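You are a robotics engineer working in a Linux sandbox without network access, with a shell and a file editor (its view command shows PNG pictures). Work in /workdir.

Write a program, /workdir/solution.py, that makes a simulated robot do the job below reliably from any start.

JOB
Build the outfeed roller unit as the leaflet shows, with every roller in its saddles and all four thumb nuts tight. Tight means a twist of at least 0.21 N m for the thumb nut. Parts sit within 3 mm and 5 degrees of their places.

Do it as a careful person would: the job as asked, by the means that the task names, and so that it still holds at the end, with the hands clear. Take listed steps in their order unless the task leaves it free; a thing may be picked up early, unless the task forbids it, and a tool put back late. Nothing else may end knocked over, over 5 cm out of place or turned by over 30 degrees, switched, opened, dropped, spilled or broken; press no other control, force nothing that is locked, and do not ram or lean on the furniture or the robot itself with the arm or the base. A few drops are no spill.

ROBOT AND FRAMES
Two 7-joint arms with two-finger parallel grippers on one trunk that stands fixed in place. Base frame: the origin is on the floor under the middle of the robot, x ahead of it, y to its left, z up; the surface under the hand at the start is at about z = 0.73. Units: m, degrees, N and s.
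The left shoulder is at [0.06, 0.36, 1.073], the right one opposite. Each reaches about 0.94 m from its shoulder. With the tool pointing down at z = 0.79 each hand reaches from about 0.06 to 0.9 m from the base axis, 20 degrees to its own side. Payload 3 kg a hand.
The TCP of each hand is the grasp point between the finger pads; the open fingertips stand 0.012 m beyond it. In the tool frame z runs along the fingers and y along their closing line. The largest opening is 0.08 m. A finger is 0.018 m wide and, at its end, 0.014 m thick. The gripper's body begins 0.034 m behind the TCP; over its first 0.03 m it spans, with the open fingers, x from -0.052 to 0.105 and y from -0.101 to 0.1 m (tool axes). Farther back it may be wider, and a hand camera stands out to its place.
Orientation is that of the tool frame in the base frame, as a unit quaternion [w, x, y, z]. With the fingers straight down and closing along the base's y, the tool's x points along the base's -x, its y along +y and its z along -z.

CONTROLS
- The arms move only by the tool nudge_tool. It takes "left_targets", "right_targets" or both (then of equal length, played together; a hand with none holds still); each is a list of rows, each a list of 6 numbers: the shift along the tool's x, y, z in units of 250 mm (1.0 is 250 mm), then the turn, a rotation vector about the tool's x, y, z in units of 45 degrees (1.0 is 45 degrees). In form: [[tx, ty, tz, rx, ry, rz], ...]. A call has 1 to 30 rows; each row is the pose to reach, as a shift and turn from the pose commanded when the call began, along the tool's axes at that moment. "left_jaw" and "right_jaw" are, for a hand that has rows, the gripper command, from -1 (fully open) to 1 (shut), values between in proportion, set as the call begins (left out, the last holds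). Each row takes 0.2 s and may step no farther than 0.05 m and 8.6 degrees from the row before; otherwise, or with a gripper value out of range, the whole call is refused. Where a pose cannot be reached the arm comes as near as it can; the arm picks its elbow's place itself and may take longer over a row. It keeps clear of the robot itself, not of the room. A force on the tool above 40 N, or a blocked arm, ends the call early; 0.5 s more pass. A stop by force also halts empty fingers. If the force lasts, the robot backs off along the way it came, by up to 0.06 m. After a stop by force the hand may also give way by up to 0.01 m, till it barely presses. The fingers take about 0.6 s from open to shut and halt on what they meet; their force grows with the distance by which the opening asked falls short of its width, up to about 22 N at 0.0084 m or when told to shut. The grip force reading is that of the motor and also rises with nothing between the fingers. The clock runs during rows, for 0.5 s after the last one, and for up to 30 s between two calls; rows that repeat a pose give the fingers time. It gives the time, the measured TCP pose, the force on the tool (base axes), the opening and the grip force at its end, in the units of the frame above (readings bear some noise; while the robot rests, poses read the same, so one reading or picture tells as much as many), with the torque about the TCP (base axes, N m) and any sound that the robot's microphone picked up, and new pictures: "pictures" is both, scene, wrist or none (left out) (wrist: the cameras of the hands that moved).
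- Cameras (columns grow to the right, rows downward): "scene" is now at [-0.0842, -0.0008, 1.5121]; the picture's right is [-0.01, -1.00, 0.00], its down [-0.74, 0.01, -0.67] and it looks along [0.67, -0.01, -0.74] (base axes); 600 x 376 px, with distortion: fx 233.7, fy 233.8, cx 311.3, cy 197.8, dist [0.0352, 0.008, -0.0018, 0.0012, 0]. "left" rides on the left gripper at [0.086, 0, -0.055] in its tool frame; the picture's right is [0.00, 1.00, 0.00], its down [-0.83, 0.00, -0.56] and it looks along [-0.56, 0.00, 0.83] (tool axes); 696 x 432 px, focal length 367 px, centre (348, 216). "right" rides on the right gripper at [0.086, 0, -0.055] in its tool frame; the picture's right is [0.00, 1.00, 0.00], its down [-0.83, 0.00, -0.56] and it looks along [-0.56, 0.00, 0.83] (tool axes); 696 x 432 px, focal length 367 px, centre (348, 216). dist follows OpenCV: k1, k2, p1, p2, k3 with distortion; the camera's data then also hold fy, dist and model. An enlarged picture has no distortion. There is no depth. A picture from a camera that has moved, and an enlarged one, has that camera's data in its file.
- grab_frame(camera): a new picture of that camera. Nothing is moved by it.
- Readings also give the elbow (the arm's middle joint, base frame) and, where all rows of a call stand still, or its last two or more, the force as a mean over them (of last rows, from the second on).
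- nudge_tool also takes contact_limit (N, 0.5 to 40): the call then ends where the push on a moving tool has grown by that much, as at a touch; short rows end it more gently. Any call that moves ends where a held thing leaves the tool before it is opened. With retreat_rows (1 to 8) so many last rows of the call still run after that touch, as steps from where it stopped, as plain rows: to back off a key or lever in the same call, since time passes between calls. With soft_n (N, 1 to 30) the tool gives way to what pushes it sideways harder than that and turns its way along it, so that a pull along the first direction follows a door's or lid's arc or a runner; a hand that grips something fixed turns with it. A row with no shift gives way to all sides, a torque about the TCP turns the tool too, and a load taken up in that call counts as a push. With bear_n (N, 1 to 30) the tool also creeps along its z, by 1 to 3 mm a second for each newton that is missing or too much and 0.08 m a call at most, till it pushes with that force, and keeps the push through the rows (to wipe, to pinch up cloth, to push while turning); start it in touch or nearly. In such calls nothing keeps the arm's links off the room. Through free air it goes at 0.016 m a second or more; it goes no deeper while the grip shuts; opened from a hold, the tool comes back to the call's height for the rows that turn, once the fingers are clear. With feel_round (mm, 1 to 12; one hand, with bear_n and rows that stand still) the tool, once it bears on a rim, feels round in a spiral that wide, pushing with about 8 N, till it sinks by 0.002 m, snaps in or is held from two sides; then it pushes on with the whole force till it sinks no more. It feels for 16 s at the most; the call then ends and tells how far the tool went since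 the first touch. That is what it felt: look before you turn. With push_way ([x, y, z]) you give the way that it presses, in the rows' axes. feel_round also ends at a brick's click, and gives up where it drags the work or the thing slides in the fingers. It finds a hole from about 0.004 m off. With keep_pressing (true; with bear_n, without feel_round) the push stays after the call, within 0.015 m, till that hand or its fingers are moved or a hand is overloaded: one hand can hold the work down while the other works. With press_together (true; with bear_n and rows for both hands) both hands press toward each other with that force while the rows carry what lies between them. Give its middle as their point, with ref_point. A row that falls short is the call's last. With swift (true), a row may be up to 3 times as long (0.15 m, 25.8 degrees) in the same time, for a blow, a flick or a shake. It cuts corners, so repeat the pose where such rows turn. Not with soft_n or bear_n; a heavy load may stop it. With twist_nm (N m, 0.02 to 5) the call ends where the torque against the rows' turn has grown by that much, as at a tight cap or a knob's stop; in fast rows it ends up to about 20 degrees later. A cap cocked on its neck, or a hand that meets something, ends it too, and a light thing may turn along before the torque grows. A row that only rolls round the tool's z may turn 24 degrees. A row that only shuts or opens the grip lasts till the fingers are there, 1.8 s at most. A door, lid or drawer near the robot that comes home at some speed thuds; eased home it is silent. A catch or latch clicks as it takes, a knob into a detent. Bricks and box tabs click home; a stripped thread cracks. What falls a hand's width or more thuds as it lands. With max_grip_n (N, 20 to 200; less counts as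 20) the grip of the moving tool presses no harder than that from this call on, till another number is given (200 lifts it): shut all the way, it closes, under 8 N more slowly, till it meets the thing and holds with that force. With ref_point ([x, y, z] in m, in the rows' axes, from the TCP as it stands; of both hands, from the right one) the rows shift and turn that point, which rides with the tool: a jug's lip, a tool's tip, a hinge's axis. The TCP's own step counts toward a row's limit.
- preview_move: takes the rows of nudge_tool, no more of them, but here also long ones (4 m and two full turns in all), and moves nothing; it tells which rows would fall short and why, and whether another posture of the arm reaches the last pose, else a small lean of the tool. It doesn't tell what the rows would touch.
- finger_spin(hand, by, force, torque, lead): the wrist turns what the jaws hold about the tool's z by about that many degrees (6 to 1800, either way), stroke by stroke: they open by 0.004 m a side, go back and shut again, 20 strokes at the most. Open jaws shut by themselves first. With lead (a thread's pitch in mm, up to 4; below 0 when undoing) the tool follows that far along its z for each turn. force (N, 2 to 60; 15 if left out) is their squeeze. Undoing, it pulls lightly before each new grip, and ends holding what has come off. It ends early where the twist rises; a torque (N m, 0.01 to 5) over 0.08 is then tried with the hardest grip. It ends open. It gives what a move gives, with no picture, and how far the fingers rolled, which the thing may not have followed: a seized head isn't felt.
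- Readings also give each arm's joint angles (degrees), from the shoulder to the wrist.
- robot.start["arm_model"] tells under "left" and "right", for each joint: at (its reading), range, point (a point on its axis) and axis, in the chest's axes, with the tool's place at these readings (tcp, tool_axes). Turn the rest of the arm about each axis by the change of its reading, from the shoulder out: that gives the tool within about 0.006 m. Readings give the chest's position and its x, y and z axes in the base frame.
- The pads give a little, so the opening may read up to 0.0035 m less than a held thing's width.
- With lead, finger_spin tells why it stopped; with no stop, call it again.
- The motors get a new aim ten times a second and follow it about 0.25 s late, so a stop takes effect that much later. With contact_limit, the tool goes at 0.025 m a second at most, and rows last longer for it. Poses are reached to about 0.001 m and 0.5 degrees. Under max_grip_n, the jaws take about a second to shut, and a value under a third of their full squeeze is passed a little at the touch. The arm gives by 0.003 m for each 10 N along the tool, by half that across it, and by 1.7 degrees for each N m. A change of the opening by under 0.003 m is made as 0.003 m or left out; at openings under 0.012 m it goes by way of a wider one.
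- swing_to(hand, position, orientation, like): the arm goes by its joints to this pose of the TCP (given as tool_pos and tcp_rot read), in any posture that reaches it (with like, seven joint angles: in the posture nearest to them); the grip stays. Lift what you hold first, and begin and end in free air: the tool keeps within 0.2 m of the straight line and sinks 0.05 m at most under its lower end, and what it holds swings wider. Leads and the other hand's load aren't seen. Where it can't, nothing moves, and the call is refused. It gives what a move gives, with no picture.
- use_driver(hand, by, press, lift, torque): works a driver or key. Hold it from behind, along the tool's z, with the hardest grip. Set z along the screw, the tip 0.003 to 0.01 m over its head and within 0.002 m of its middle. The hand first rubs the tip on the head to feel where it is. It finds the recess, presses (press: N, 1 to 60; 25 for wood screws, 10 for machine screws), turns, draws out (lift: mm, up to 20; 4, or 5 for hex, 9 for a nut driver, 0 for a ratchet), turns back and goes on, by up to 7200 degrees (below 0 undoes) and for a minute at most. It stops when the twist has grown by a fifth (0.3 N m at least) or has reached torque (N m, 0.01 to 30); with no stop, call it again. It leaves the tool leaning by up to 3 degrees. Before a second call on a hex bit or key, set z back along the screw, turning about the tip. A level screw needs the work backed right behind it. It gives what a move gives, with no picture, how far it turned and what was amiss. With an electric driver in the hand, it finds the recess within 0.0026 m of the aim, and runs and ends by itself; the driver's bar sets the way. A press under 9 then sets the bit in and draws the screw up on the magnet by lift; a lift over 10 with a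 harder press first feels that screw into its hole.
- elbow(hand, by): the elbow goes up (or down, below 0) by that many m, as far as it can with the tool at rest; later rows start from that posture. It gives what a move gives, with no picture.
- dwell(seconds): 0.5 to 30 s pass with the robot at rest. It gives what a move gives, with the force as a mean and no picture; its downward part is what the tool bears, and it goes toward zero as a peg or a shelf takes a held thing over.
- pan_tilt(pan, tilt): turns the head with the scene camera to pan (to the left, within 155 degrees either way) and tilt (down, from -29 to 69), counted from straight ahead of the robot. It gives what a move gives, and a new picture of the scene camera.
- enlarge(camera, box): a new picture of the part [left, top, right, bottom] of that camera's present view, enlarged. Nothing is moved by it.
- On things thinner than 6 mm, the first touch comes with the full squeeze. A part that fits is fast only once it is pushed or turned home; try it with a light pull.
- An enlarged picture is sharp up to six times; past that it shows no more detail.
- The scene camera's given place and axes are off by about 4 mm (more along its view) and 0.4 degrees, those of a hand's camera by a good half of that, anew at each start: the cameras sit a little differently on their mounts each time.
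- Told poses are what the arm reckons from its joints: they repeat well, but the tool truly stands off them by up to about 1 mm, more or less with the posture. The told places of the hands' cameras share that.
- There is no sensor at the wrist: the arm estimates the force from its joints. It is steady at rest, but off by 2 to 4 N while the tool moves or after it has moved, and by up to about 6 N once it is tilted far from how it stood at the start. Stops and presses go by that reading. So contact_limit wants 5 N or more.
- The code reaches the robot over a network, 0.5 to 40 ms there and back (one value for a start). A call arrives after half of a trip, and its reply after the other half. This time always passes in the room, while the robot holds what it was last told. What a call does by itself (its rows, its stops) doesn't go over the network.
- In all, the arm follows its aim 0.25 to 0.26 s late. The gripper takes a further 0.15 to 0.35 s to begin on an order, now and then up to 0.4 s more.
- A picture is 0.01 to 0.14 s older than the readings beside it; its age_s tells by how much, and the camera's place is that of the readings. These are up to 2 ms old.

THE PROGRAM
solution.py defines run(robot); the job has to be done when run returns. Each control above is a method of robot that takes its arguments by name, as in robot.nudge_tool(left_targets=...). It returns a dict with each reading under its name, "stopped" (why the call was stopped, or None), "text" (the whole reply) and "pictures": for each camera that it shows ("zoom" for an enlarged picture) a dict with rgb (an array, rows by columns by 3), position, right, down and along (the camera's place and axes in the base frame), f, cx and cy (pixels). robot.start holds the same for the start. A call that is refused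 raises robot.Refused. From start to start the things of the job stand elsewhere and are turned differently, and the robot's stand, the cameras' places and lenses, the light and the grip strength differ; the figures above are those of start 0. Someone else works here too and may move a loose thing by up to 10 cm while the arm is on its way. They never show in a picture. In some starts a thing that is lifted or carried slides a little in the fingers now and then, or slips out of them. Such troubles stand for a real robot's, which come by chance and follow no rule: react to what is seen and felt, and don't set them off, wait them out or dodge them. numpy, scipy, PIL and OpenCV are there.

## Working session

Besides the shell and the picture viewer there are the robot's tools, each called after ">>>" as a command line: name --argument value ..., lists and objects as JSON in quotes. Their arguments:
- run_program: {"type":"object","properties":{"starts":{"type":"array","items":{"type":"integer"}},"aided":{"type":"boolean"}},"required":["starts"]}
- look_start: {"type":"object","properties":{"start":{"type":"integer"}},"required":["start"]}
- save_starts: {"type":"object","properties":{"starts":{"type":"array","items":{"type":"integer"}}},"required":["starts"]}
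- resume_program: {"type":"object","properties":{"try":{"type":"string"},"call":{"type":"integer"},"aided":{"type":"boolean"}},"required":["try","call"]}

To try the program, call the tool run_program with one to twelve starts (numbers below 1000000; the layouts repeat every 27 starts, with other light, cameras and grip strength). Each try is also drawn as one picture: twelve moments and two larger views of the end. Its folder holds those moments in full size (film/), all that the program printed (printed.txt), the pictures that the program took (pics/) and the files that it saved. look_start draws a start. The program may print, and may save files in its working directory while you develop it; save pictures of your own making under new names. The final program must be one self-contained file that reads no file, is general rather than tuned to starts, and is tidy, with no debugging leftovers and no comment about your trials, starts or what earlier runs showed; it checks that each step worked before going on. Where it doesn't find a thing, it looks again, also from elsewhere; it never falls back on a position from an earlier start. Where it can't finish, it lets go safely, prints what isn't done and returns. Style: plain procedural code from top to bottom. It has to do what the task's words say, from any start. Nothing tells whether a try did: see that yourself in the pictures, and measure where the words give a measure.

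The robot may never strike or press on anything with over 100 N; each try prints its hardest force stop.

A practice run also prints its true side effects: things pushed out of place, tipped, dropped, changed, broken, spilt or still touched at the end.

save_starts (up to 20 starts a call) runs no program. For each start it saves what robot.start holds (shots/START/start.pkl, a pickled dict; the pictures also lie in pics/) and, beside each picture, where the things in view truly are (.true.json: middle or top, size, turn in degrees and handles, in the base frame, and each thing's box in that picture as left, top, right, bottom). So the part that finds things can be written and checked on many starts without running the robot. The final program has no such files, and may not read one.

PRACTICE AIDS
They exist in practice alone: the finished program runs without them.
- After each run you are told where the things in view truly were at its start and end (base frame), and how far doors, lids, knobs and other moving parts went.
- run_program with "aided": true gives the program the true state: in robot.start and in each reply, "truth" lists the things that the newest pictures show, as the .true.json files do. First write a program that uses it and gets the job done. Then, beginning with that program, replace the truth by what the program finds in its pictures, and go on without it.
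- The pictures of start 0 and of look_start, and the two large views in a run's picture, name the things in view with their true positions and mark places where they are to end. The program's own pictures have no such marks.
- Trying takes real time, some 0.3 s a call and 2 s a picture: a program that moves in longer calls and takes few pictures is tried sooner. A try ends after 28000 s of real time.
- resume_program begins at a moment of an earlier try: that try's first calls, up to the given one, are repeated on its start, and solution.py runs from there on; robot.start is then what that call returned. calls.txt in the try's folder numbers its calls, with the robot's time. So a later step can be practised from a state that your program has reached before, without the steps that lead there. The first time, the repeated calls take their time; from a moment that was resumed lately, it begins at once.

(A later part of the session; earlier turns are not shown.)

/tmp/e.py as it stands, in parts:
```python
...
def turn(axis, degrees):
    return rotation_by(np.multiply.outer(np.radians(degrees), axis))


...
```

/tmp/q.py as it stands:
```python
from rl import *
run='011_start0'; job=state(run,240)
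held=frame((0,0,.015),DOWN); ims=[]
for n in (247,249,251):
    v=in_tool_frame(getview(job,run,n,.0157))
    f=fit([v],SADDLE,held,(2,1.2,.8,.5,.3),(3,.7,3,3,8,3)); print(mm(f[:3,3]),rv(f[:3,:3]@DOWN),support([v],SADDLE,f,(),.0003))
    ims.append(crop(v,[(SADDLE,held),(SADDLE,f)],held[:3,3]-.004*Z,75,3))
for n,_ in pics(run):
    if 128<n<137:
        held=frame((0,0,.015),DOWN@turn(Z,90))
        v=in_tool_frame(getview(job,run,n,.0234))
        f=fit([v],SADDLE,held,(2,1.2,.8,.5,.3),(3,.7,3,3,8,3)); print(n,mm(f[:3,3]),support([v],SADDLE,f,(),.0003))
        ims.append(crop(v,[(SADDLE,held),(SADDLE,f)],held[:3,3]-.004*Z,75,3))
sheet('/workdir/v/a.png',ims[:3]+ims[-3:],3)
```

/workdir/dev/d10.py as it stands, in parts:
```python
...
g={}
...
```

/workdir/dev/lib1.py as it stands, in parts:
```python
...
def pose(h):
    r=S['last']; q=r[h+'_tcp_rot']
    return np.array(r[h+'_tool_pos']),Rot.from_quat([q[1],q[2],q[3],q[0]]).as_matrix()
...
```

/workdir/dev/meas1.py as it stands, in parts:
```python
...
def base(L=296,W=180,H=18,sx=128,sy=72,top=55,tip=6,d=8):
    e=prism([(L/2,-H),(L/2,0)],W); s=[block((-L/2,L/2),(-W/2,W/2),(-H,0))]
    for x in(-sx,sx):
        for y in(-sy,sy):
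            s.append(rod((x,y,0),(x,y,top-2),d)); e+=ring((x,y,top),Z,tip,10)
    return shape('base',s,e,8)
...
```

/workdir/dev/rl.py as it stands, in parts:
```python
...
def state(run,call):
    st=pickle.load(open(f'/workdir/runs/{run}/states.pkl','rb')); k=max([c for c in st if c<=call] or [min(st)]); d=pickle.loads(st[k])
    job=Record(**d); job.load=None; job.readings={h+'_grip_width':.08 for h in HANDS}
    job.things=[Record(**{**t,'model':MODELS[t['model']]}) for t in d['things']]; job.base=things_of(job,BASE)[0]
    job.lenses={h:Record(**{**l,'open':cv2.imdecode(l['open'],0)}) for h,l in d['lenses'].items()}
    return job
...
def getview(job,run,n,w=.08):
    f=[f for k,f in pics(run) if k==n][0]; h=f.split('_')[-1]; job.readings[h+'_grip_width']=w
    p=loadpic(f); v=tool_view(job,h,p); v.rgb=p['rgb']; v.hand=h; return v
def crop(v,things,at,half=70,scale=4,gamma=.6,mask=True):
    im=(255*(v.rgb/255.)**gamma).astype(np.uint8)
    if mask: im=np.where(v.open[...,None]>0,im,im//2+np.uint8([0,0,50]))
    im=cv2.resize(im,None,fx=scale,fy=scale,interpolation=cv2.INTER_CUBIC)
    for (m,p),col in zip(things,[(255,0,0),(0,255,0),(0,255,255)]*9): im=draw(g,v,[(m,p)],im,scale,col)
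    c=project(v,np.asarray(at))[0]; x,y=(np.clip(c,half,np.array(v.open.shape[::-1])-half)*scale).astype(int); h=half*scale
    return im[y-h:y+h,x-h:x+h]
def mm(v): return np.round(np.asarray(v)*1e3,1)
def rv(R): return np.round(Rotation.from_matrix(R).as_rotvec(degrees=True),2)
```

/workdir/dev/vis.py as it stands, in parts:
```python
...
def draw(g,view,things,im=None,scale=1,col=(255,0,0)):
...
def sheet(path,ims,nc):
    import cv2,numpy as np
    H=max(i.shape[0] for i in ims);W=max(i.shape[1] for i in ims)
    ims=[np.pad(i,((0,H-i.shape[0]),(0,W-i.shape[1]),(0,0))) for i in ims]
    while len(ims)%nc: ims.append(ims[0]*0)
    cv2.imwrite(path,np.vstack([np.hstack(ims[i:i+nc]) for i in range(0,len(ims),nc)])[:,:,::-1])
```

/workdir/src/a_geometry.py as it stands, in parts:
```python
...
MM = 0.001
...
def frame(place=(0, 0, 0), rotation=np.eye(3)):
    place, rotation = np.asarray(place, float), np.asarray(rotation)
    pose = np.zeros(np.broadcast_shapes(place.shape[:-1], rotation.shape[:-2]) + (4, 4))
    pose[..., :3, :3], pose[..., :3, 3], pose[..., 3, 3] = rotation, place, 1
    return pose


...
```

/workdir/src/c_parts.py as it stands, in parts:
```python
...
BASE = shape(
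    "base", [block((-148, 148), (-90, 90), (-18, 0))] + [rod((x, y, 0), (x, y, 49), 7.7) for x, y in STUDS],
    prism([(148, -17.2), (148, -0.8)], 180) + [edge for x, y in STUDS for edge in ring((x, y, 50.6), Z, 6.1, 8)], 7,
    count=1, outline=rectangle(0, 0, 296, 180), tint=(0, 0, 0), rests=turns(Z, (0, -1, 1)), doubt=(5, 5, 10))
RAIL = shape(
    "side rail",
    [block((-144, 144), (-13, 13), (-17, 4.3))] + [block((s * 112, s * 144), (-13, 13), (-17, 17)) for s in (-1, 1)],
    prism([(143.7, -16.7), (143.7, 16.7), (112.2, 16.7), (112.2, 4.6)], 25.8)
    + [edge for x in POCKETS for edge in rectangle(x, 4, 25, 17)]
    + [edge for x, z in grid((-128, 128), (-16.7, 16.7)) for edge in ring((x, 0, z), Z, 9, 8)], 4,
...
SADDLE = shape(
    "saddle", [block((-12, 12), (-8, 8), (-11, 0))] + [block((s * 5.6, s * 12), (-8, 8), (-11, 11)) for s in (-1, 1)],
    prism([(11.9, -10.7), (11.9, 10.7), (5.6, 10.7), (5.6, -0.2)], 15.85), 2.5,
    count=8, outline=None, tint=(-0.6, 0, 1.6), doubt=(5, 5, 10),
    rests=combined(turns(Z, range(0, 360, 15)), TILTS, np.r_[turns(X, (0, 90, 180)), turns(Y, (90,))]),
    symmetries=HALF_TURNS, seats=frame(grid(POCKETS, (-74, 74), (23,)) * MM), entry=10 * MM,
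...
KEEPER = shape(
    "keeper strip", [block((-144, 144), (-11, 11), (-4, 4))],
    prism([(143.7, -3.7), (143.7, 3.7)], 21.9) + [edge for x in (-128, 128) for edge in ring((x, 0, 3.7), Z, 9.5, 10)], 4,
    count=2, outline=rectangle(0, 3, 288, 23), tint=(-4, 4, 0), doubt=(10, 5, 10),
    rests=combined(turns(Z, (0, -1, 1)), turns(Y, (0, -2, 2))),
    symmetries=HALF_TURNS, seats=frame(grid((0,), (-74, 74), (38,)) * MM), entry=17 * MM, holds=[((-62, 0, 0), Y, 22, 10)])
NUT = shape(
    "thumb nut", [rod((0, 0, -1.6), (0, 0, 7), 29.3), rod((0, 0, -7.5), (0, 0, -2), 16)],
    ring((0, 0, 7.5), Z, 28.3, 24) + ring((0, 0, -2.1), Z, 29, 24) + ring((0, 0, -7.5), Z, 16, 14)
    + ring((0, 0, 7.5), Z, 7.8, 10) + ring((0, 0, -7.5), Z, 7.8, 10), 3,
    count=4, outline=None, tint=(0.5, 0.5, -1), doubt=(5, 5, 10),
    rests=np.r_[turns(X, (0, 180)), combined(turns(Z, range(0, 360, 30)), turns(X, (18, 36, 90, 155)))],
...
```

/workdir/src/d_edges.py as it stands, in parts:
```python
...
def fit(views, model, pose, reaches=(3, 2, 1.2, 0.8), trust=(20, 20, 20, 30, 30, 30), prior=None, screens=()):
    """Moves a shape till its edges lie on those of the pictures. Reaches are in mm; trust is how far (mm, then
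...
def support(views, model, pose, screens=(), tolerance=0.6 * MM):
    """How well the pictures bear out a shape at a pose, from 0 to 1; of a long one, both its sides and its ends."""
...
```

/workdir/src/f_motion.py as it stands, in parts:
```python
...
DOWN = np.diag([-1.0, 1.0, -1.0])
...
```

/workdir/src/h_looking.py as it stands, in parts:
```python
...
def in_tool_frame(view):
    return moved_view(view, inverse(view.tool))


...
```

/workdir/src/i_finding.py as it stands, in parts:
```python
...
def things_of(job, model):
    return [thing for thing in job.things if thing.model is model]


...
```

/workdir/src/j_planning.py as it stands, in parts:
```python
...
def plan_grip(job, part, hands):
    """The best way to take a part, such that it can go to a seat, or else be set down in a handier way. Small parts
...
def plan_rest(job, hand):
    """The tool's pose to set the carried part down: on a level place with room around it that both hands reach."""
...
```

View /workdir/v/a.png

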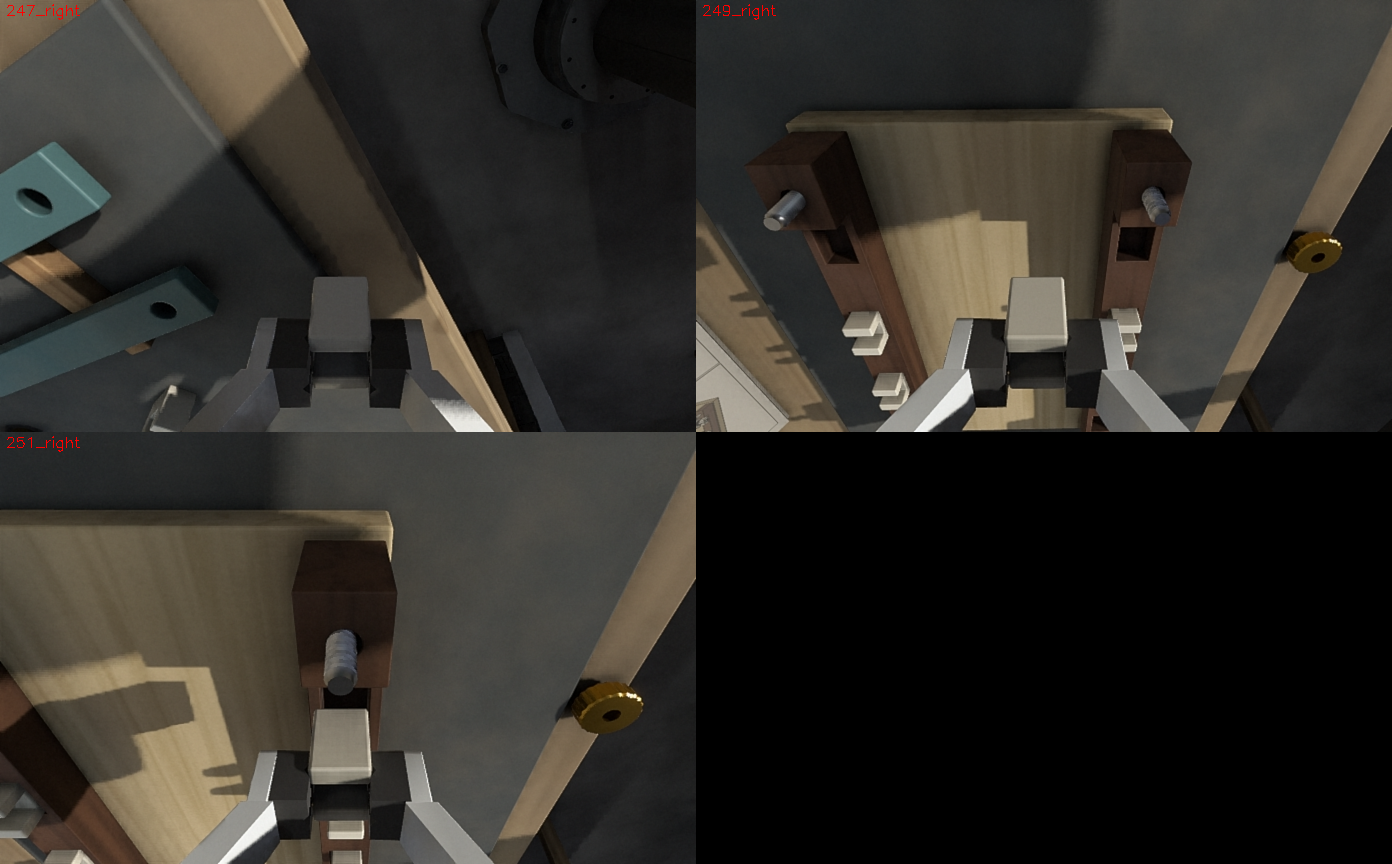

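```bash
cd /workdir; printf '#!/bin/bash\nPYTHONPATH=/workdir/dev:$PYTHONPATH exec python3 "$@"\n' > py; chmod +x py; ./py /tmp/q.py
```

```text
[-0.2 -0.1 16. ] [-0.02 -0.31 -0.62] 0.41313469762031957
[ 0.   0.1 15.8] [ 0.27 -0.04 -0.34] 0.42640753608719323
[ 0.9 -0.  15.2] [ 0.49  0.4  -0.07] 0.48995796389458907
133 [-1.3 -0.1 15.2] 0.26792355703182397
135 [-0.2  0.  15.5] 0.11373568290634484
```

View /workdir/v/a.png

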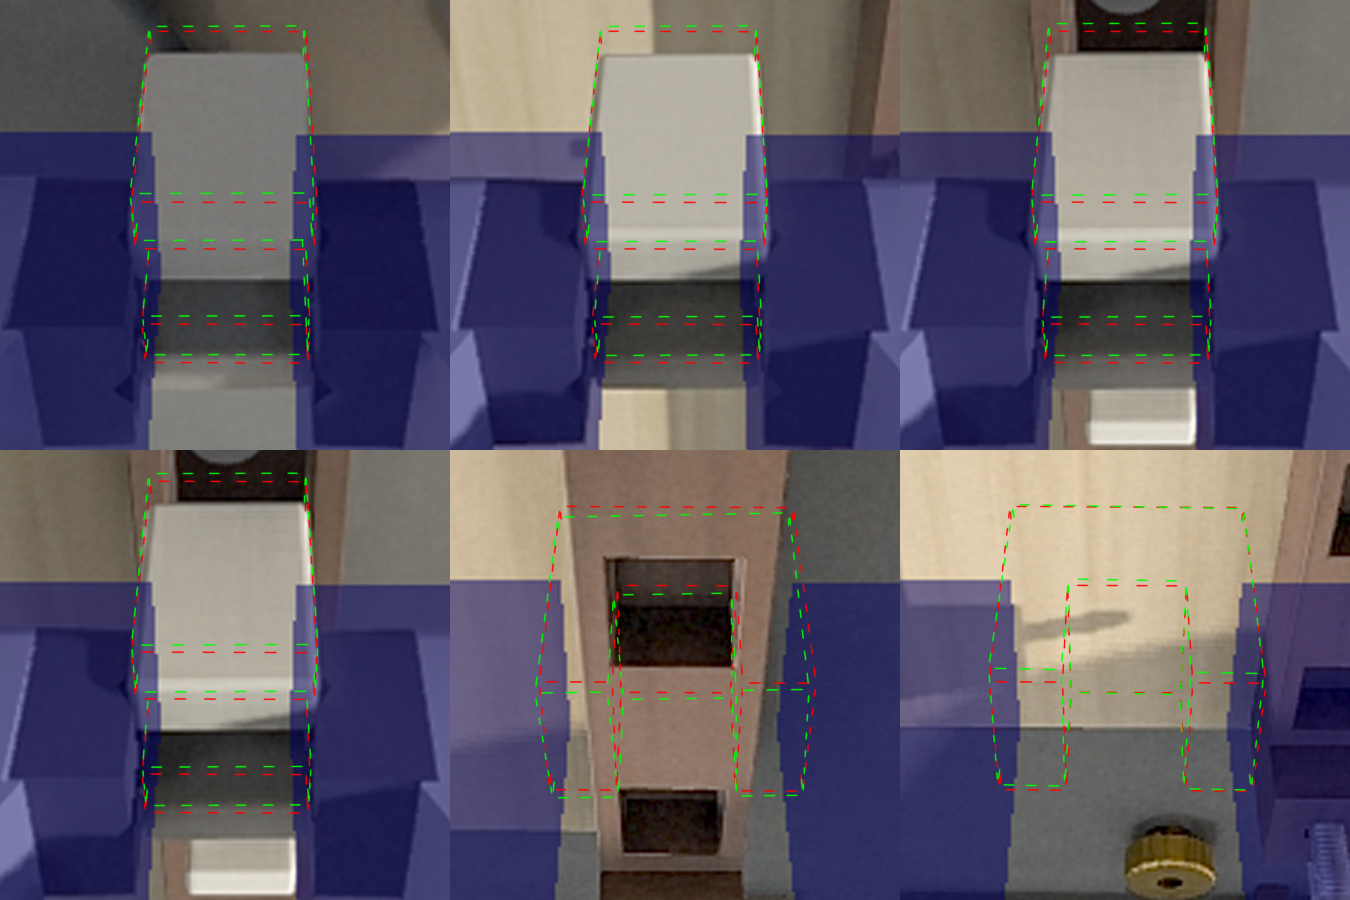

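```bash
cd /workdir; sed -i 's/f=\[f for k,f in pics(run) if k==n\]\[0\]/f=pics(run)[n-1][1]/' dev/rl.py; cat > /tmp/q.py <<'E'
from rl import *
run='011_start0'; job=state(run,240)
ims=[]
for n,z,yaw,w in ((122,15,0,15.7),(123,15,0,15.7),(125,15,0,15.7),(126,15,0,15.7),(80,15,90,23.4),(82,15,90,23.4)):
    held=frame((0,0,z*MM),DOWN@turn(Z,yaw))
    v=in_tool_frame(getview(job,run,n,w*MM))
    f=fit([v],SADDLE,held,(2,1.2,.8,.5,.3),(3,.7,3,3,8,3)); print(mm(f[:3,3]),rv(f[:3,:3]@held[:3,:3].T),support([v],SADDLE,f,(),.0003))
    ims.append(crop(v,[(SADDLE,held),(SADDLE,f)],held[:3,3]-.004*Z,65,3,mask=False))
sheet('/workdir/v/a.png',ims,3)
E
./py /tmp/q.py;  grep -v '^ *$' runs/011_start0/printed.txt | grep -E 'p12[2-6]\]' | cut -c1-150
```

```text
[ 0.3  0.  14.7] [0.13 0.27 0.15] 0.7705804198350457
[-1.5  0.4 16. ] [-0.12  0.07  0.1 ] 0.6986684624159089
[ 1.   0.  14.2] [-0.23  0.54  0.39] 0.41716038810339967
[ 0.3  0.3 14.7] [-0.35  0.72 -0.07] 0.7065155818124689
[-1.3  0.  14.2] [-0.03  1.2   0.54] 0.7739650139586
[-1.9  0.1 14.8] [-0.1   1.02  0.03] 0.7668786762138456
[315 c240 p122]   load True w15.7 sup 0.77 d [ 0.3  0.  -0.3] [0.1 0.3 0.1]
[319 c242 p123]   load True w15.7 sup 0.70 d [-1.7  0.3  1.3] [-0.2 -0.2  0.1]
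[319 c242 p123]   unit True [-0.  -0.5  0.3] [-0.08, -0.1, -0.02]
[320 c244 p124]   load True w15.7 sup 0.71 d [ 1.3 -0.  -0.7] [-0.5 -0.8 -0.3]
[320 c244 p124]   unit True [ 0.6 -0.2 -0.3] [-0.07, 0.16, 0.09]
[322 c246 p125]   load True w15.7 sup 0.47 d [-6.   0.6  3.5] [ 0.2 -2.5  2.4]
[325 c249 p126]   load True w15.7 sup 0.71 d [ 3.5 -0.5 -0.5] [ 0.3  9.2 -2.1]
[325 c249 p126]   unit True [-0.3  0.2 -0.1] [0.03, 0.25, -0.05]
[325 c250 p126]    STOP nudge_tool stopped in row 3 (right hand): the force on the tool changed by as much as was asked; the commanded pose now lies o
[327 c250 p126]    move right False err [ 0.6 -0.1  7.3] [-0.   0.2  0.3] goal [742 -38 797] lean 6 [8.9, 58.4, 21.9, 72.3, -16.8, 50.8, -59.4]
```

View /workdir/v/a.png

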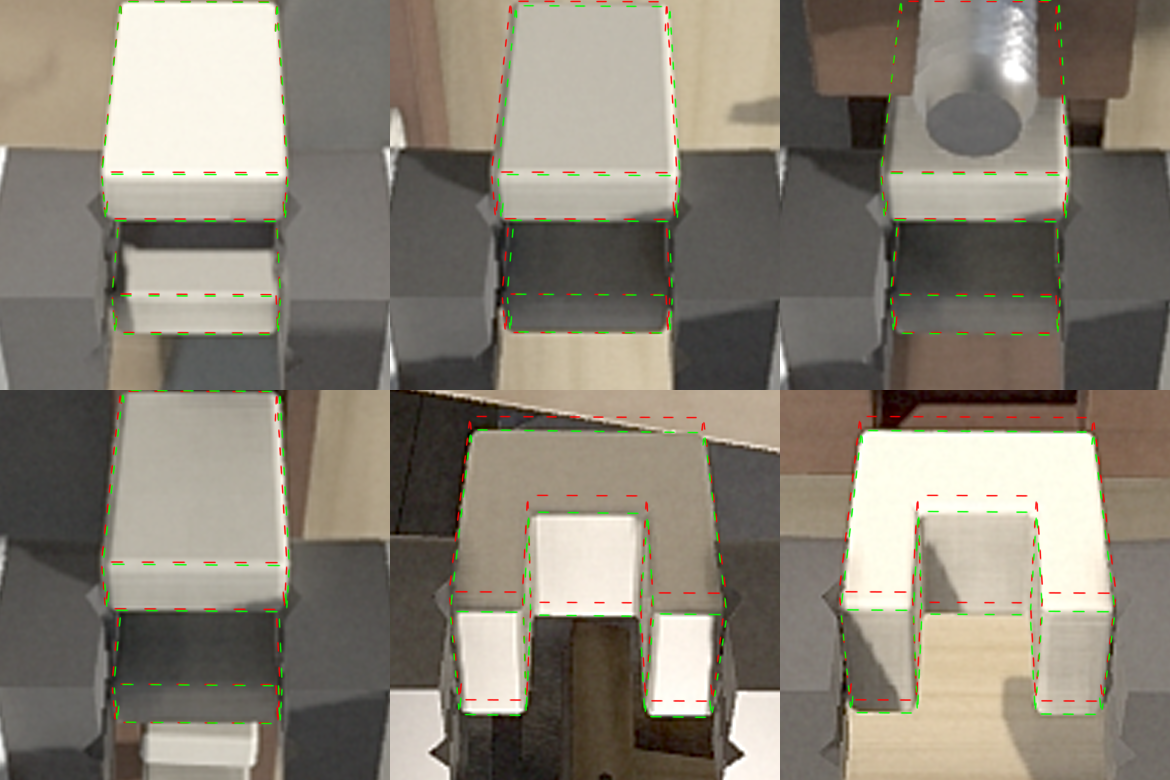

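```bash
cd /workdir; grep -v '^ *$' runs/011_start0/printed.txt | grep -E 'p24[3-9]\]' | cut -c1-130; cat > /tmp/q.py <<'E'
from rl import *
run='011_start0'; job=state(run,560)
ims=[]
for n in (243,244,245,246):
    held=frame((-.062,0,.008),DOWN@turn(Z,180))
    V=getview(job,run,n,21.8*MM); v=in_tool_frame(V)
    f=fit([v],KEEPER,held,(2,1.2,.8,.5,.3),(3,.7,3,3,8,3)); print(mm(f[:3,3]),rv(f[:3,:3]@held[:3,:3].T),support([v],KEEPER,f,(),.0003))
    im=draw(g,v,[(KEEPER,f)]); ims.append(draw(g,V,[(BASE,job.base.pose)],im,col=(0,255,0)))
sheet('/workdir/v/a.png',ims,2)
E
./py /tmp/q.py
```

```text
[670 c566 p243]   load True w21.8 sup 0.71 d [-0.   0.4  0.4] [ 0.1 -0.2 -0.3]
[674 c568 p244]   load True w21.8 sup 0.70 d [-0.  -0.3  1.2] [-0.1  0.3  0.3]
[674 c568 p244]   unit True [-0.3  0.6 -0.8] [-0.41, -0.3, -0.5]
[675 c570 p245]   load True w21.8 sup 0.74 d [ 0.2  0.1 -0.4] [-0.3  0.6 -0.2]
[675 c570 p245]   unit True [ 0.8  0.4 -0.7] [-0.09, -0.1, -0.13]
[675 c571 p245]    STOP nudge_tool stopped in row 2 (right hand): the force on the tool changed by as much as was asked; the comma
[677 c571 p245]    move right False err [ 0.5  1.4 18.1] [-0.2  0.1  0.2] goal [594   0 801] lean 1 [-1.8, 45.5, 39.3, 103.4, -40.
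[677 c572 p246]   load True w21.8 sup 0.78 d [ 0.  -0.2 -0.9] [-0.4 -0.4  0.1]
[679 c575 p247]   load True w21.8 sup 0.75 d [-0.   0.2  0.9] [-0.2  0.3 -0.1]
[679 c575 p247]   unit True [-0.1  0.2  0.1] [0.02, -0.02, 0.05]
[679 c576 p247]    STOP nudge_tool stopped in row 2 (right hand): the force on the tool changed by as much as was asked; the comma
[681 c576 p247]    move right False err [ 0.4  1.8 18.2] [-0.1  0.2  0.2] goal [594   0 801] lean 1 [-1.4, 45.2, 38.9, 103.6, -40.
[681 c577 p248]   load True w21.8 sup 0.76 d [ 0.  -0.2 -0.9] [-0.5 -0.3  0.1]
[683 c580 p249]   load True w21.8 sup 0.74 d [0.  0.1 0.9] [-0.1  0.4 -0.1]
[683 c580 p249]   unit True [ 0.3 -0.3  0. ] [0.0, -0.04, -0.01]
[683 c581 p249]    STOP nudge_tool stopped in row 2 (right hand): the force on the tool changed by as much as was asked; the comma
[685 c581 p249]    move right False err [ 0.1  0.2 18.2] [ 0.1 -0.1 -0.2] goal [594   0 801] lean 2 [-1.4, 44.6, 38.3, 104.5, -40.
[-62.    0.4   8.4] [ 0.12 -0.23 -0.33] 0.7143630373056433
[-62.1   0.1   9.6] [ 0.12  0.03 -0.03] 0.7007530211036302
[-61.9   0.1   8. ] [-0.31  0.04 -0.11] 0.717926796951926
[-61.9  -0.    7.9] [-0.22  0.01 -0.04] 0.7668309038986505
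```

View /workdir/v/a.png

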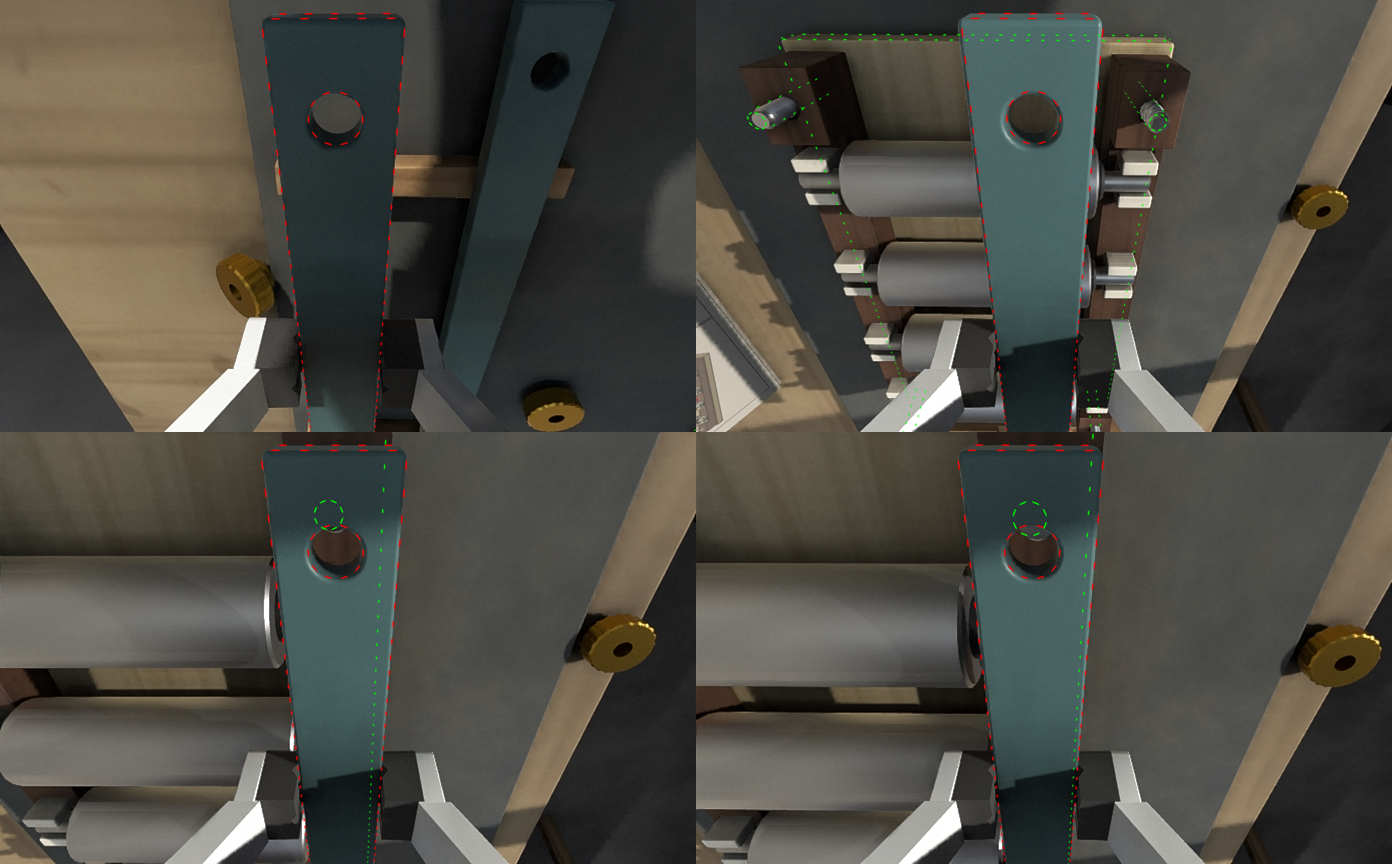

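```bash
cd /workdir; cat > dev/log.sh <<'E'
#!/bin/bash
grep -v '^ *$' /workdir/runs/$1/printed.txt | grep -v -E 'load True.*sup 0\.[5-9]|unit True|move .* True| take (l|r)|insert True|take None|set_down None|STOP nudge_tool stopped in row . \((left|right) hand\): the force on the tool changed' | sed -E 's/ \[-?[0-9.]+, -?[0-9.]+, .*\]$//; s/  +/ /g' | uniq -f3 | cut -c1-${2:-130}
E
chmod +x dev/log.sh; dev/log.sh 011_start8 | grep -v -E 'found True seat None sup 0.[678]' | head -90
```

```text
[81 c70 p57] survey True [('sid', [63, 58]), ('sad',
[81 c70 p57] == side rail try 0 at [481 -40 755] up [0. 0. 1.] real 154
[120 c75 p59] grip right c2.1 w26+25 lean 7 held [ 0.8 -0. 2.1]
[128 c82 p61] unit False [0. 0. 0.]
[128 c82 p61] insert False
[137 c90 p63] found True seat None sup 0.45 moved [-0.2 -1.1 -5.9] terr [-0.2 -0.2 4.6]
[137 c90 p63] == side rail try 0 at [755 -39 756] up [ 0. -0. 1.] real 170
[141 c94 p65] grip right c2.3 w26+25 lean 8 held [-0.8 -0. 2.1]
[158 c111 p71] found True seat 1 sup 0.59 moved [ 0.3 -1.4 0.1] terr [ 1. -1.7 1.3]
[158 c111 p71] == side rail try 1 at [474 -50 760] up [-0. 0.1 1. ] real 182
[161 c115 p73] grip right c2.3 w26+25 lean 8 held [ 0.8 -0. 2.1]
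[181 c132 p79] found True seat 0 sup 0.57 moved [ 0.2 -0.3 -1.2] terr [ 1.1 -0.5 0.2]
[181 c132 p79] == saddle try 0 at [ 659 -223 750] up [ 0. -0. 1.] real 194
[186 c136 p81] grip right c4.6 w24+17 lean 13 held [-0. -0. 15.]
[198 c147 p85] load True w23.0 sup 0.49 d [-1. 0.1 0.6] [-0.2 -4.1 -0.1]
[203 c153 p87] found True seat 3 sup 0.60 moved [-1.3 0.1 -0.3] terr [ 1. -0.1 0.1]
[203 c153 p87] == saddle try 0 at [ 617 -303 749] up [ 0. -0. 1.] real 209
[210 c157 p89] grip right c3.0 w24+25 lean 1 held [-0. -0. 12.5]
[223 c168 p93] load True w23.0 sup 0.49 d [-1.5 -0.1 1.1] [-0.6 -4.6 -0.7]
[228 c174 p95] found True seat 2 sup 0.72 moved [-1.9 -0.1 1.2] terr [ 0.4 -0.7 1.2]
[228 c174 p95] == saddle try 0 at [ 464 -217 749] up [-0. 0. 1.] real 223
[233 c178 p97] grip right c2.7 w24+25 lean 0 held [-0. -0. 15.]
[249 c188 p100] move right False err [1.1 0.5 1.8] [-0. 0.1 -0. ] goal [542 -9 794] lean 2
[249 c189 p101] load True w23.0 sup 0.48 d [-0.5 -0.2 0.6] [ 0.9 -2. 0.6]
[254 c195 p103] found True seat 5 sup 0.63 moved [-0.2 0.5 -0.9] terr [0.8 0.2 0.3]
[254 c195 p103] == saddle try 0 at [ 504 -268 750] up [0. 0. 1.] real 238
[260 c199 p105] grip right c2.7 w24+25 lean 1 held [-0. -0. 12.5]
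[281 c219 p112] move right False err [ 1.5 -0.1 10.2] [-0. 0.4 -0.1] goal [691 -8 792] lean 5
[284 c225 p115] load True w23.0 sup 0.48 d [-2. -0.2 1.3] [-1.3 -3.9 -1.4]
[289 c231 p117] found True seat 4 sup 0.70 moved [-1.9 0.5 1.3] terr [ 0.4 -0.8 1. ]
[289 c231 p117] == saddle try 0 at [ 708 -223 749] up [-0. -0. 1.] real 263
[293 c235 p119] grip right c6.8 w16+25 lean 22 held [ 0. -0. 15.]
[312 c245 p122] move right False err [0.4 0.8 9.3] [0.3 0.1 0.1] goal [ 544 -140 794] lean 36
[314 c249 p124] insert False
[321 c251 p124] move right False err [ 0.4 -0.2 6.2] [0.2 0.1 0.1] goal [ 605 -131 781] lean 18
[326 c257 p126] == saddle try 0 at [433 0 750] up [0. 0. 1.] real 283
[332 c261 p128] grip right c5.5 w16+25 lean 1 held [ 0. -0. 12.5]
[345 c275 p133] insert False
[351 c277 p133] move right False err [-0. 0.4 3.7] [ 0.2 -0.1 -0.1] goal [630 32 777] lean 3
[356 c283 p135] == saddle try 0 at [ 674 -463 740] up [-1. 0. 0.] real 302
[362 c287 p137] grip right c15.2 w16+25 lean 31 held [ 0. -0. 5.5]
[368 c292 p138] insert False
[373 c294 p138] move right False err [-0.6 -0.4 1.8] [-0.1 -0.3 0.2] goal [ 492 -268 756] lean 37
[377 c300 p140] unit False [0. 0. 0.]
[377 c300 p140] == saddle try 0 at [784 20 746] up [ 0.1 -0. -1. ] real 313
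[385 c304 p142] added saddle [871 67 730] 0.46 terr -
[385 c304 p142] found False seat None sup 0.24 moved [0. 0. 0.] terr -
[385 c304 p142] == saddle try 1 at [ 592 -136 774] up [-0.9 0.1 0.4] real 328
[405 c308 p144] grip right c12.2 w16+25 lean 27 held [-0. -0. 10.]
[411 c313 p145] insert False
[418 c315 p145] move right False err [ 0.5 -0.2 5.2] [ 0. -0.3 0.2] goal [ 631 -121 781] lean 22
[423 c321 p147] == saddle try 1 at [631 33 768] up [ 0. -0. 1.] real 343
[431 c325 p149] grip right c4.6 w16+25 lean 1 held [ 0. -0. 12.5]
[444 c334 p152] insert False
[449 c336 p152] move right False err [0.1 0.1 2.5] [-0.2 -0.3 0.5] goal [624 -48 778] lean 0
[454 c342 p154] == saddle try 1 at [ 492 -268 751] up [-0. -0. 1.] real 360
[460 c346 p156] grip right c5.4 w16+25 lean 14 held [ 0. -0. 15.]
[471 c356 p159] move right False err [ 0.2 0.5 10.7] [-0.3 0.1 -0.5] goal [544 58 792] lean 15
[475 c361 p161] move right False err [ 0. 0.3 11.4] [-0. 0.3 -0.4] goal [544 58 792] lean 15
[479 c366 p163] move right False err [-0.4 -0.1 12.1] [ 0.1 0.1 -0.2] goal [546 59 792] lean 15
[483 c371 p165] move right False err [ 0.1 -0.2 11.8] [ 0.2 -0. 0.2] goal [544 59 791] lean 15
[487 c376 p167] move right False err [ 0.6 1.5 12.3] [0.1 0.2 0.2] goal [545 59 792] lean 15
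[491 c381 p169] move right False err [-0.2 0.1 10.8] [-0. 0.2 -0.2] goal [545 58 792] lean 15
[492 c383 p170] insert False
[498 c385 p170] move right False err [0.6 0.1 2.2] [ 0.1 -0.2 0.3] goal [477 53 763] lean 7
[503 c391 p172] == saddle try 0 at [871 67 730] up [-0.9 -0.1 -0.5] real 395
[503 c391 p172] grip None
[503 c391 p172] == saddle try 1 at [871 67 730] up [-0.9 -0.1 -0.5] real 396
[503 c391 p172] grip None
[503 c391 p172] == saddle try 2 at [871 67 730] up [-0.9 -0.1 -0.5] real 396
[503 c391 p172] grip None
[503 c391 p172] == saddle try 3 at [871 67 730] up [-0.9 -0.1 -0.5] real 397
[503 c391 p172] grip None
[503 c391 p172] == saddle try 2 at [ 613 -113 767] up [-0. 0. 1.] real 397
[509 c395 p174] grip right c5.4 w16+25 lean 7 held [-4. -0. 15.]
[527 c405 p177] move right False err [ 0.2 -0.6 2. ] [ 0.2 -0.1 -0.1] goal [ 693 -138 792] lean 9
[527 c406 p178] load True w15.0 sup 0.45 d [-0.7 0.2 0.5] [ 0.1 -0.4 0.5]
[532 c412 p180] found True seat 0 sup 0.68 moved [ 0.4 -0.3 -0.4] terr [ 0.9 -1.1 0.7]
[532 c412 p180] == saddle try 2 at [625 -47 768] up [ 0. -0. 1.] real 413
[538 c416 p182] grip right c4.2 w16+25 lean 1 held [ 0. -0. 12.5]
[551 c426 p185] move right False err [ 0.4 0.1 10.9] [-0. 0.2 -0.5] goal [545 54 790] lean 0
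[553 c430 p187] insert False
[558 c432 p187] move right False err [1. 0.6 2.7] [ 0.3 -0.2 0.2] goal [613 34 778] lean 3
[563 c438 p189] == saddle try 2 at [479 53 751] up [-0. -0. 1.] real 434
[574 c443 p191] grip left c4.9 w16+25 lean 1 held [ 0. -0. 12.5]
[595 c462 p198] insert False
[601 c464 p198] move left False err [ 0.7 0.2 11.8] [-0.2 0.1 -0.1] goal [ 595 -118 770] lean 15
[606 c470 p200] == saddle try 3 at [615 35 768] up [ 0. -0. 1.] real 463
[617 c475 p202] grip right c4.7 w16+25 lean 1 held [ 0. -0. 15.]
[631 c485 p205] move right False err [-0.1 0.4 7.5] [-0.3 0. -0. ] goal [ 544 -132 797] lean 1
```

```bash
cd /workdir; grep -v '^ *$' runs/011_start8/printed.txt | grep -E 'p(13[0-3]|15[7-9]|16[0-1])\]' | grep -v STOP| cut -c1-110; cat > /tmp/q.py <<'E'
from rl import *
run='011_start8'; ims=[]
for c,n in ((70,61),(257,131),(342,158),(342,159)):
    job=state(run,c)
    V=getview(job,run,n,21.8*MM)
    im=(255*(V.rgb/255.)**.7).astype(np.uint8)
    ims.append(draw(g,V,[(t.model,t.pose) for t in job.things if t is job.base or t.seat is not None],im,col=(0,255,0)))
sheet('/workdir/v/a.png',ims,2)
E
./py /tmp/q.py
```

```text
[339 c268 p130]   load True w15.5 sup 0.64 d [-0.4  0.1  0.2] [ 0.4 -1.   0.6]
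[339 c268 p130]   unit True [ 0.3  0.6 -1. ] [0.45, -0.03, 0.03]
[341 c270 p131]   load True w15.5 sup 0.68 d [ 1.2 -0.1 -0.5] [1.  1.6 0. ]
[341 c270 p131]   unit True [-0.1 -0.4  0.3] [0.05, -0.5, -0.07]
[343 c272 p132]   load True w15.5 sup 0.67 d [-1.2  0.  -6.4] [-0.5 17.4  0. ]
[345 c275 p133]   load True w15.5 sup 0.73 d [ 3.3 -0.1  4.1] [ -0.1 -20.8  -0.5]
[345 c275 p133]   unit True [ 0.1 -0.1 -0. ] [-0.08, 0.17, 0.03]
[345 c275 p133]  insert False
[351 c277 p133]    move right False err [-0.   0.4  3.7] [ 0.2 -0.1 -0.1] goal [630  32 777] lean 3 [16.4, 50.
[465 c351 p157]   load True w15.4 sup 0.78 d [ 0.9  0.1 -1. ] [-0.4  0.1  0.1]
[468 c353 p158]   load True w15.4 sup 0.69 d [-0.3  0.1  0.3] [-0.4 -0.2 -0.5]
[468 c353 p158]   unit True [ 0.1 -0.2  0.2] [-0.31, 0.03, 0.02]
[470 c355 p159]   load True w15.4 sup 0.71 d [ 1.1 -0.1 -0.8] [-0.1  0.5  0.2]
[470 c355 p159]   unit True [-0.5 -0.4  0.4] [-0.22, -0.07, -0.0]
[471 c356 p159]    move right False err [ 0.2  0.5 10.7] [-0.3  0.1 -0.5] goal [544  58 792] lean 15 [28.2, 43
[471 c357 p160]   load True w15.4 sup 0.76 d [-0.1 -0.   0.1] [ 0.3 -0.  -0. ]
[474 c360 p161]   load True w15.4 sup 0.72 d [ 0.1  0.  -0.2] [-0.1 -0.1  0.1]
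[474 c360 p161]   unit True [ 0.2  0.3 -0.2] [-0.06, 0.02, -0.02]
[475 c361 p161]    move right False err [ 0.   0.3 11.4] [-0.   0.3 -0.4] goal [544  58 792] lean 15 [28.1, 43
```

View /workdir/v/a.png

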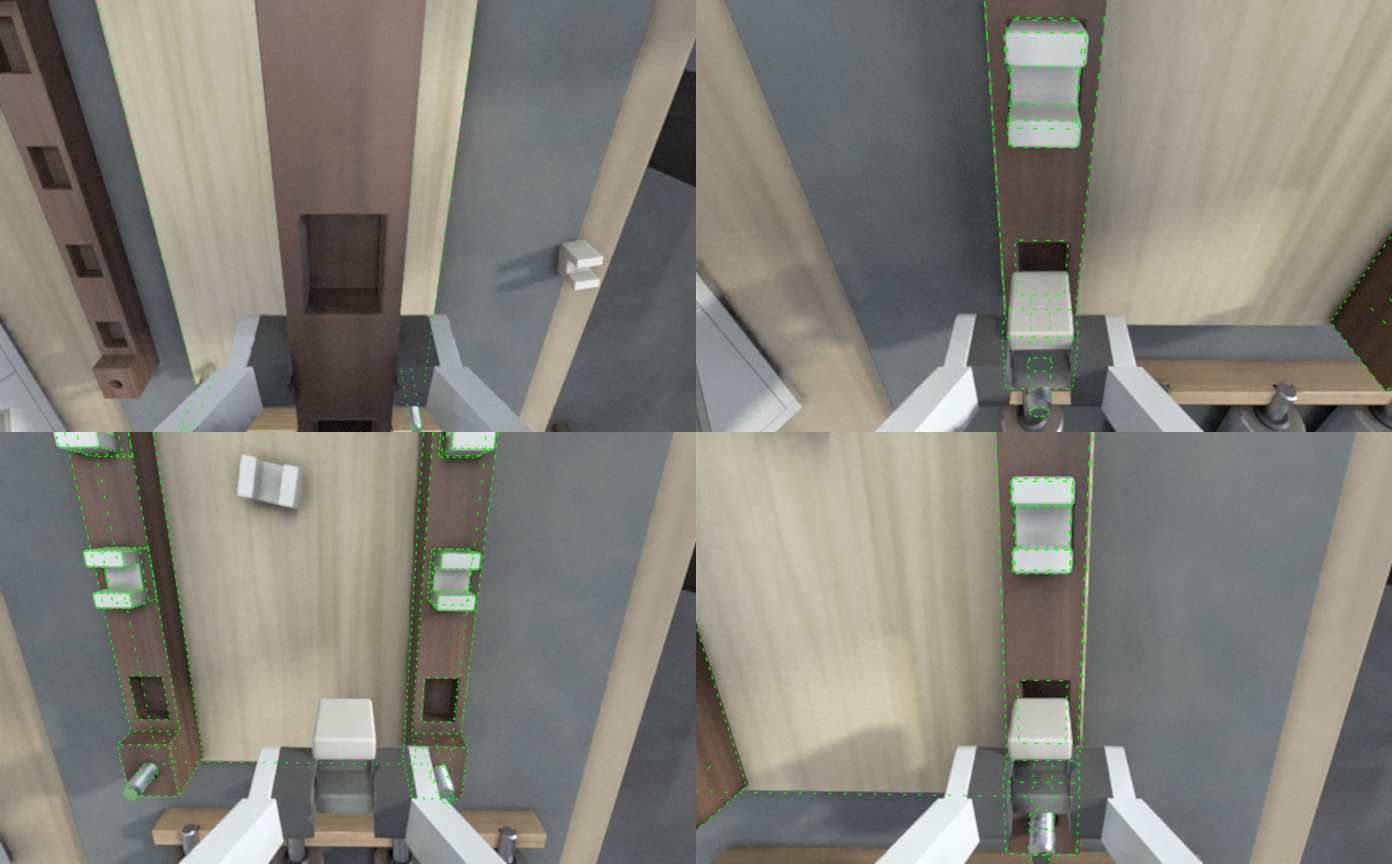

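```bash
cd /workdir; cat > /tmp/q.py <<'E'
from rl import *
run='011_start1'; job=state(run,74)
for t in job.things:
    if t.model not in (SADDLE,NUT): print(t.model.name,mm(t.pose[:3,3]),rv(t.pose[:3,:3]))
part=things_of(job,RAIL)[0]; plan=plan_grip(job,part,['right']); job.things.remove(part); job.load=part; part.held,part.width,part.origin=plan.held,plan.width,part.pose
g['tool_pose']=lambda j,h:plan.pose
for i in range(3):
    P=plan_rest(job,'right')@part.held; print(mm(P[:3,3]),rv(P[:3,:3]))
E
./py /tmp/q.py; grep -E 'c(8[6-9]|9[0-4]) ' runs/011_start1/printed.txt; sed -n '86,100p' runs/011_start1/calls.txt
```

```text
base [567.3  60.  756.3] [-0.06  0.11 89.95]
leaflet [888.5 130.6 859. ] [ 44.04 -50.86 -87.44]
mat [559.1  60.2 737.3] [ 0.03  0.06 89.98]
keeper strip [ 559.2 -306.9  752.3] [  0.18  -0.84 179.95]
keeper strip [ 559.1 -251.9  752.2] [  0.22  -0.08 179.98]
side rail [430.1  59.6 755.7] [-0.1  -0.06 89.92]
side rail [704.4  59.9 755. ] [-0.32  0.02 89.75]
roller [707.7 330.4 755.3] [ -1.67  -2.47 113.78]
roller [504.6 340.7 757.8] [-0.81 -0.76 89.87]
roller [574.8 340.6 757.8] [-0.06 -0.03 89.91]
roller [433.7 340.1 760.6] [-0.49 -0.53 89.95]
roller rack [539.7 340.6 748.5] [ 0.09  0.02 90.58]
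sticks [ 559.  -280.   742.9] [  0.11   0.03 179.99]
[432.   56.2 760.6] [-1.98  1.95 90.81]
[423.9  73.1 773.1] [ 6.1  -5.77 93.1 ]
[430.3  80.7 760.8] [ 1.82 -2.04 83.52]
[118 c86 p65]   load True w25.7 sup 0.83 d [-0.1 -0.   0.1] [-0.2 -0.1  0. ]
[118 c86 p65]   unit False [0. 0. 0.] [0.0, 0.0, 0.0]
[118 c86 p65]  insert False
[129 c94 p67]   unit True [ 0.3 -0.8  0.6] [0.05, 0.09, -0.03]
[129 c94 p67]  found False seat None sup 0.27 moved [0. 0. 0.] terr [-2.7 -0.7 16.1]
[129 c94 p67]  set_down None
[129 c94 p67] == side rail try 0 at [704  59 755] up [-0. -0.  1.] real 155
86 118.9 s grab_frame
87 123.5 s nudge_tool
88 125.1 s nudge_tool
89 126.2 s nudge_tool
90 127.1 s nudge_tool
91 128.5 s nudge_tool
92 128.5 s grab_frame
93 129.9 s nudge_tool
94 129.9 s grab_frame
95 141.0 s nudge_tool
96 141.0 s grab_frame
97 142.3 s nudge_tool
98 142.4 s grab_frame
99 143.5 s nudge_tool
100 145.4 s nudge_tool
```

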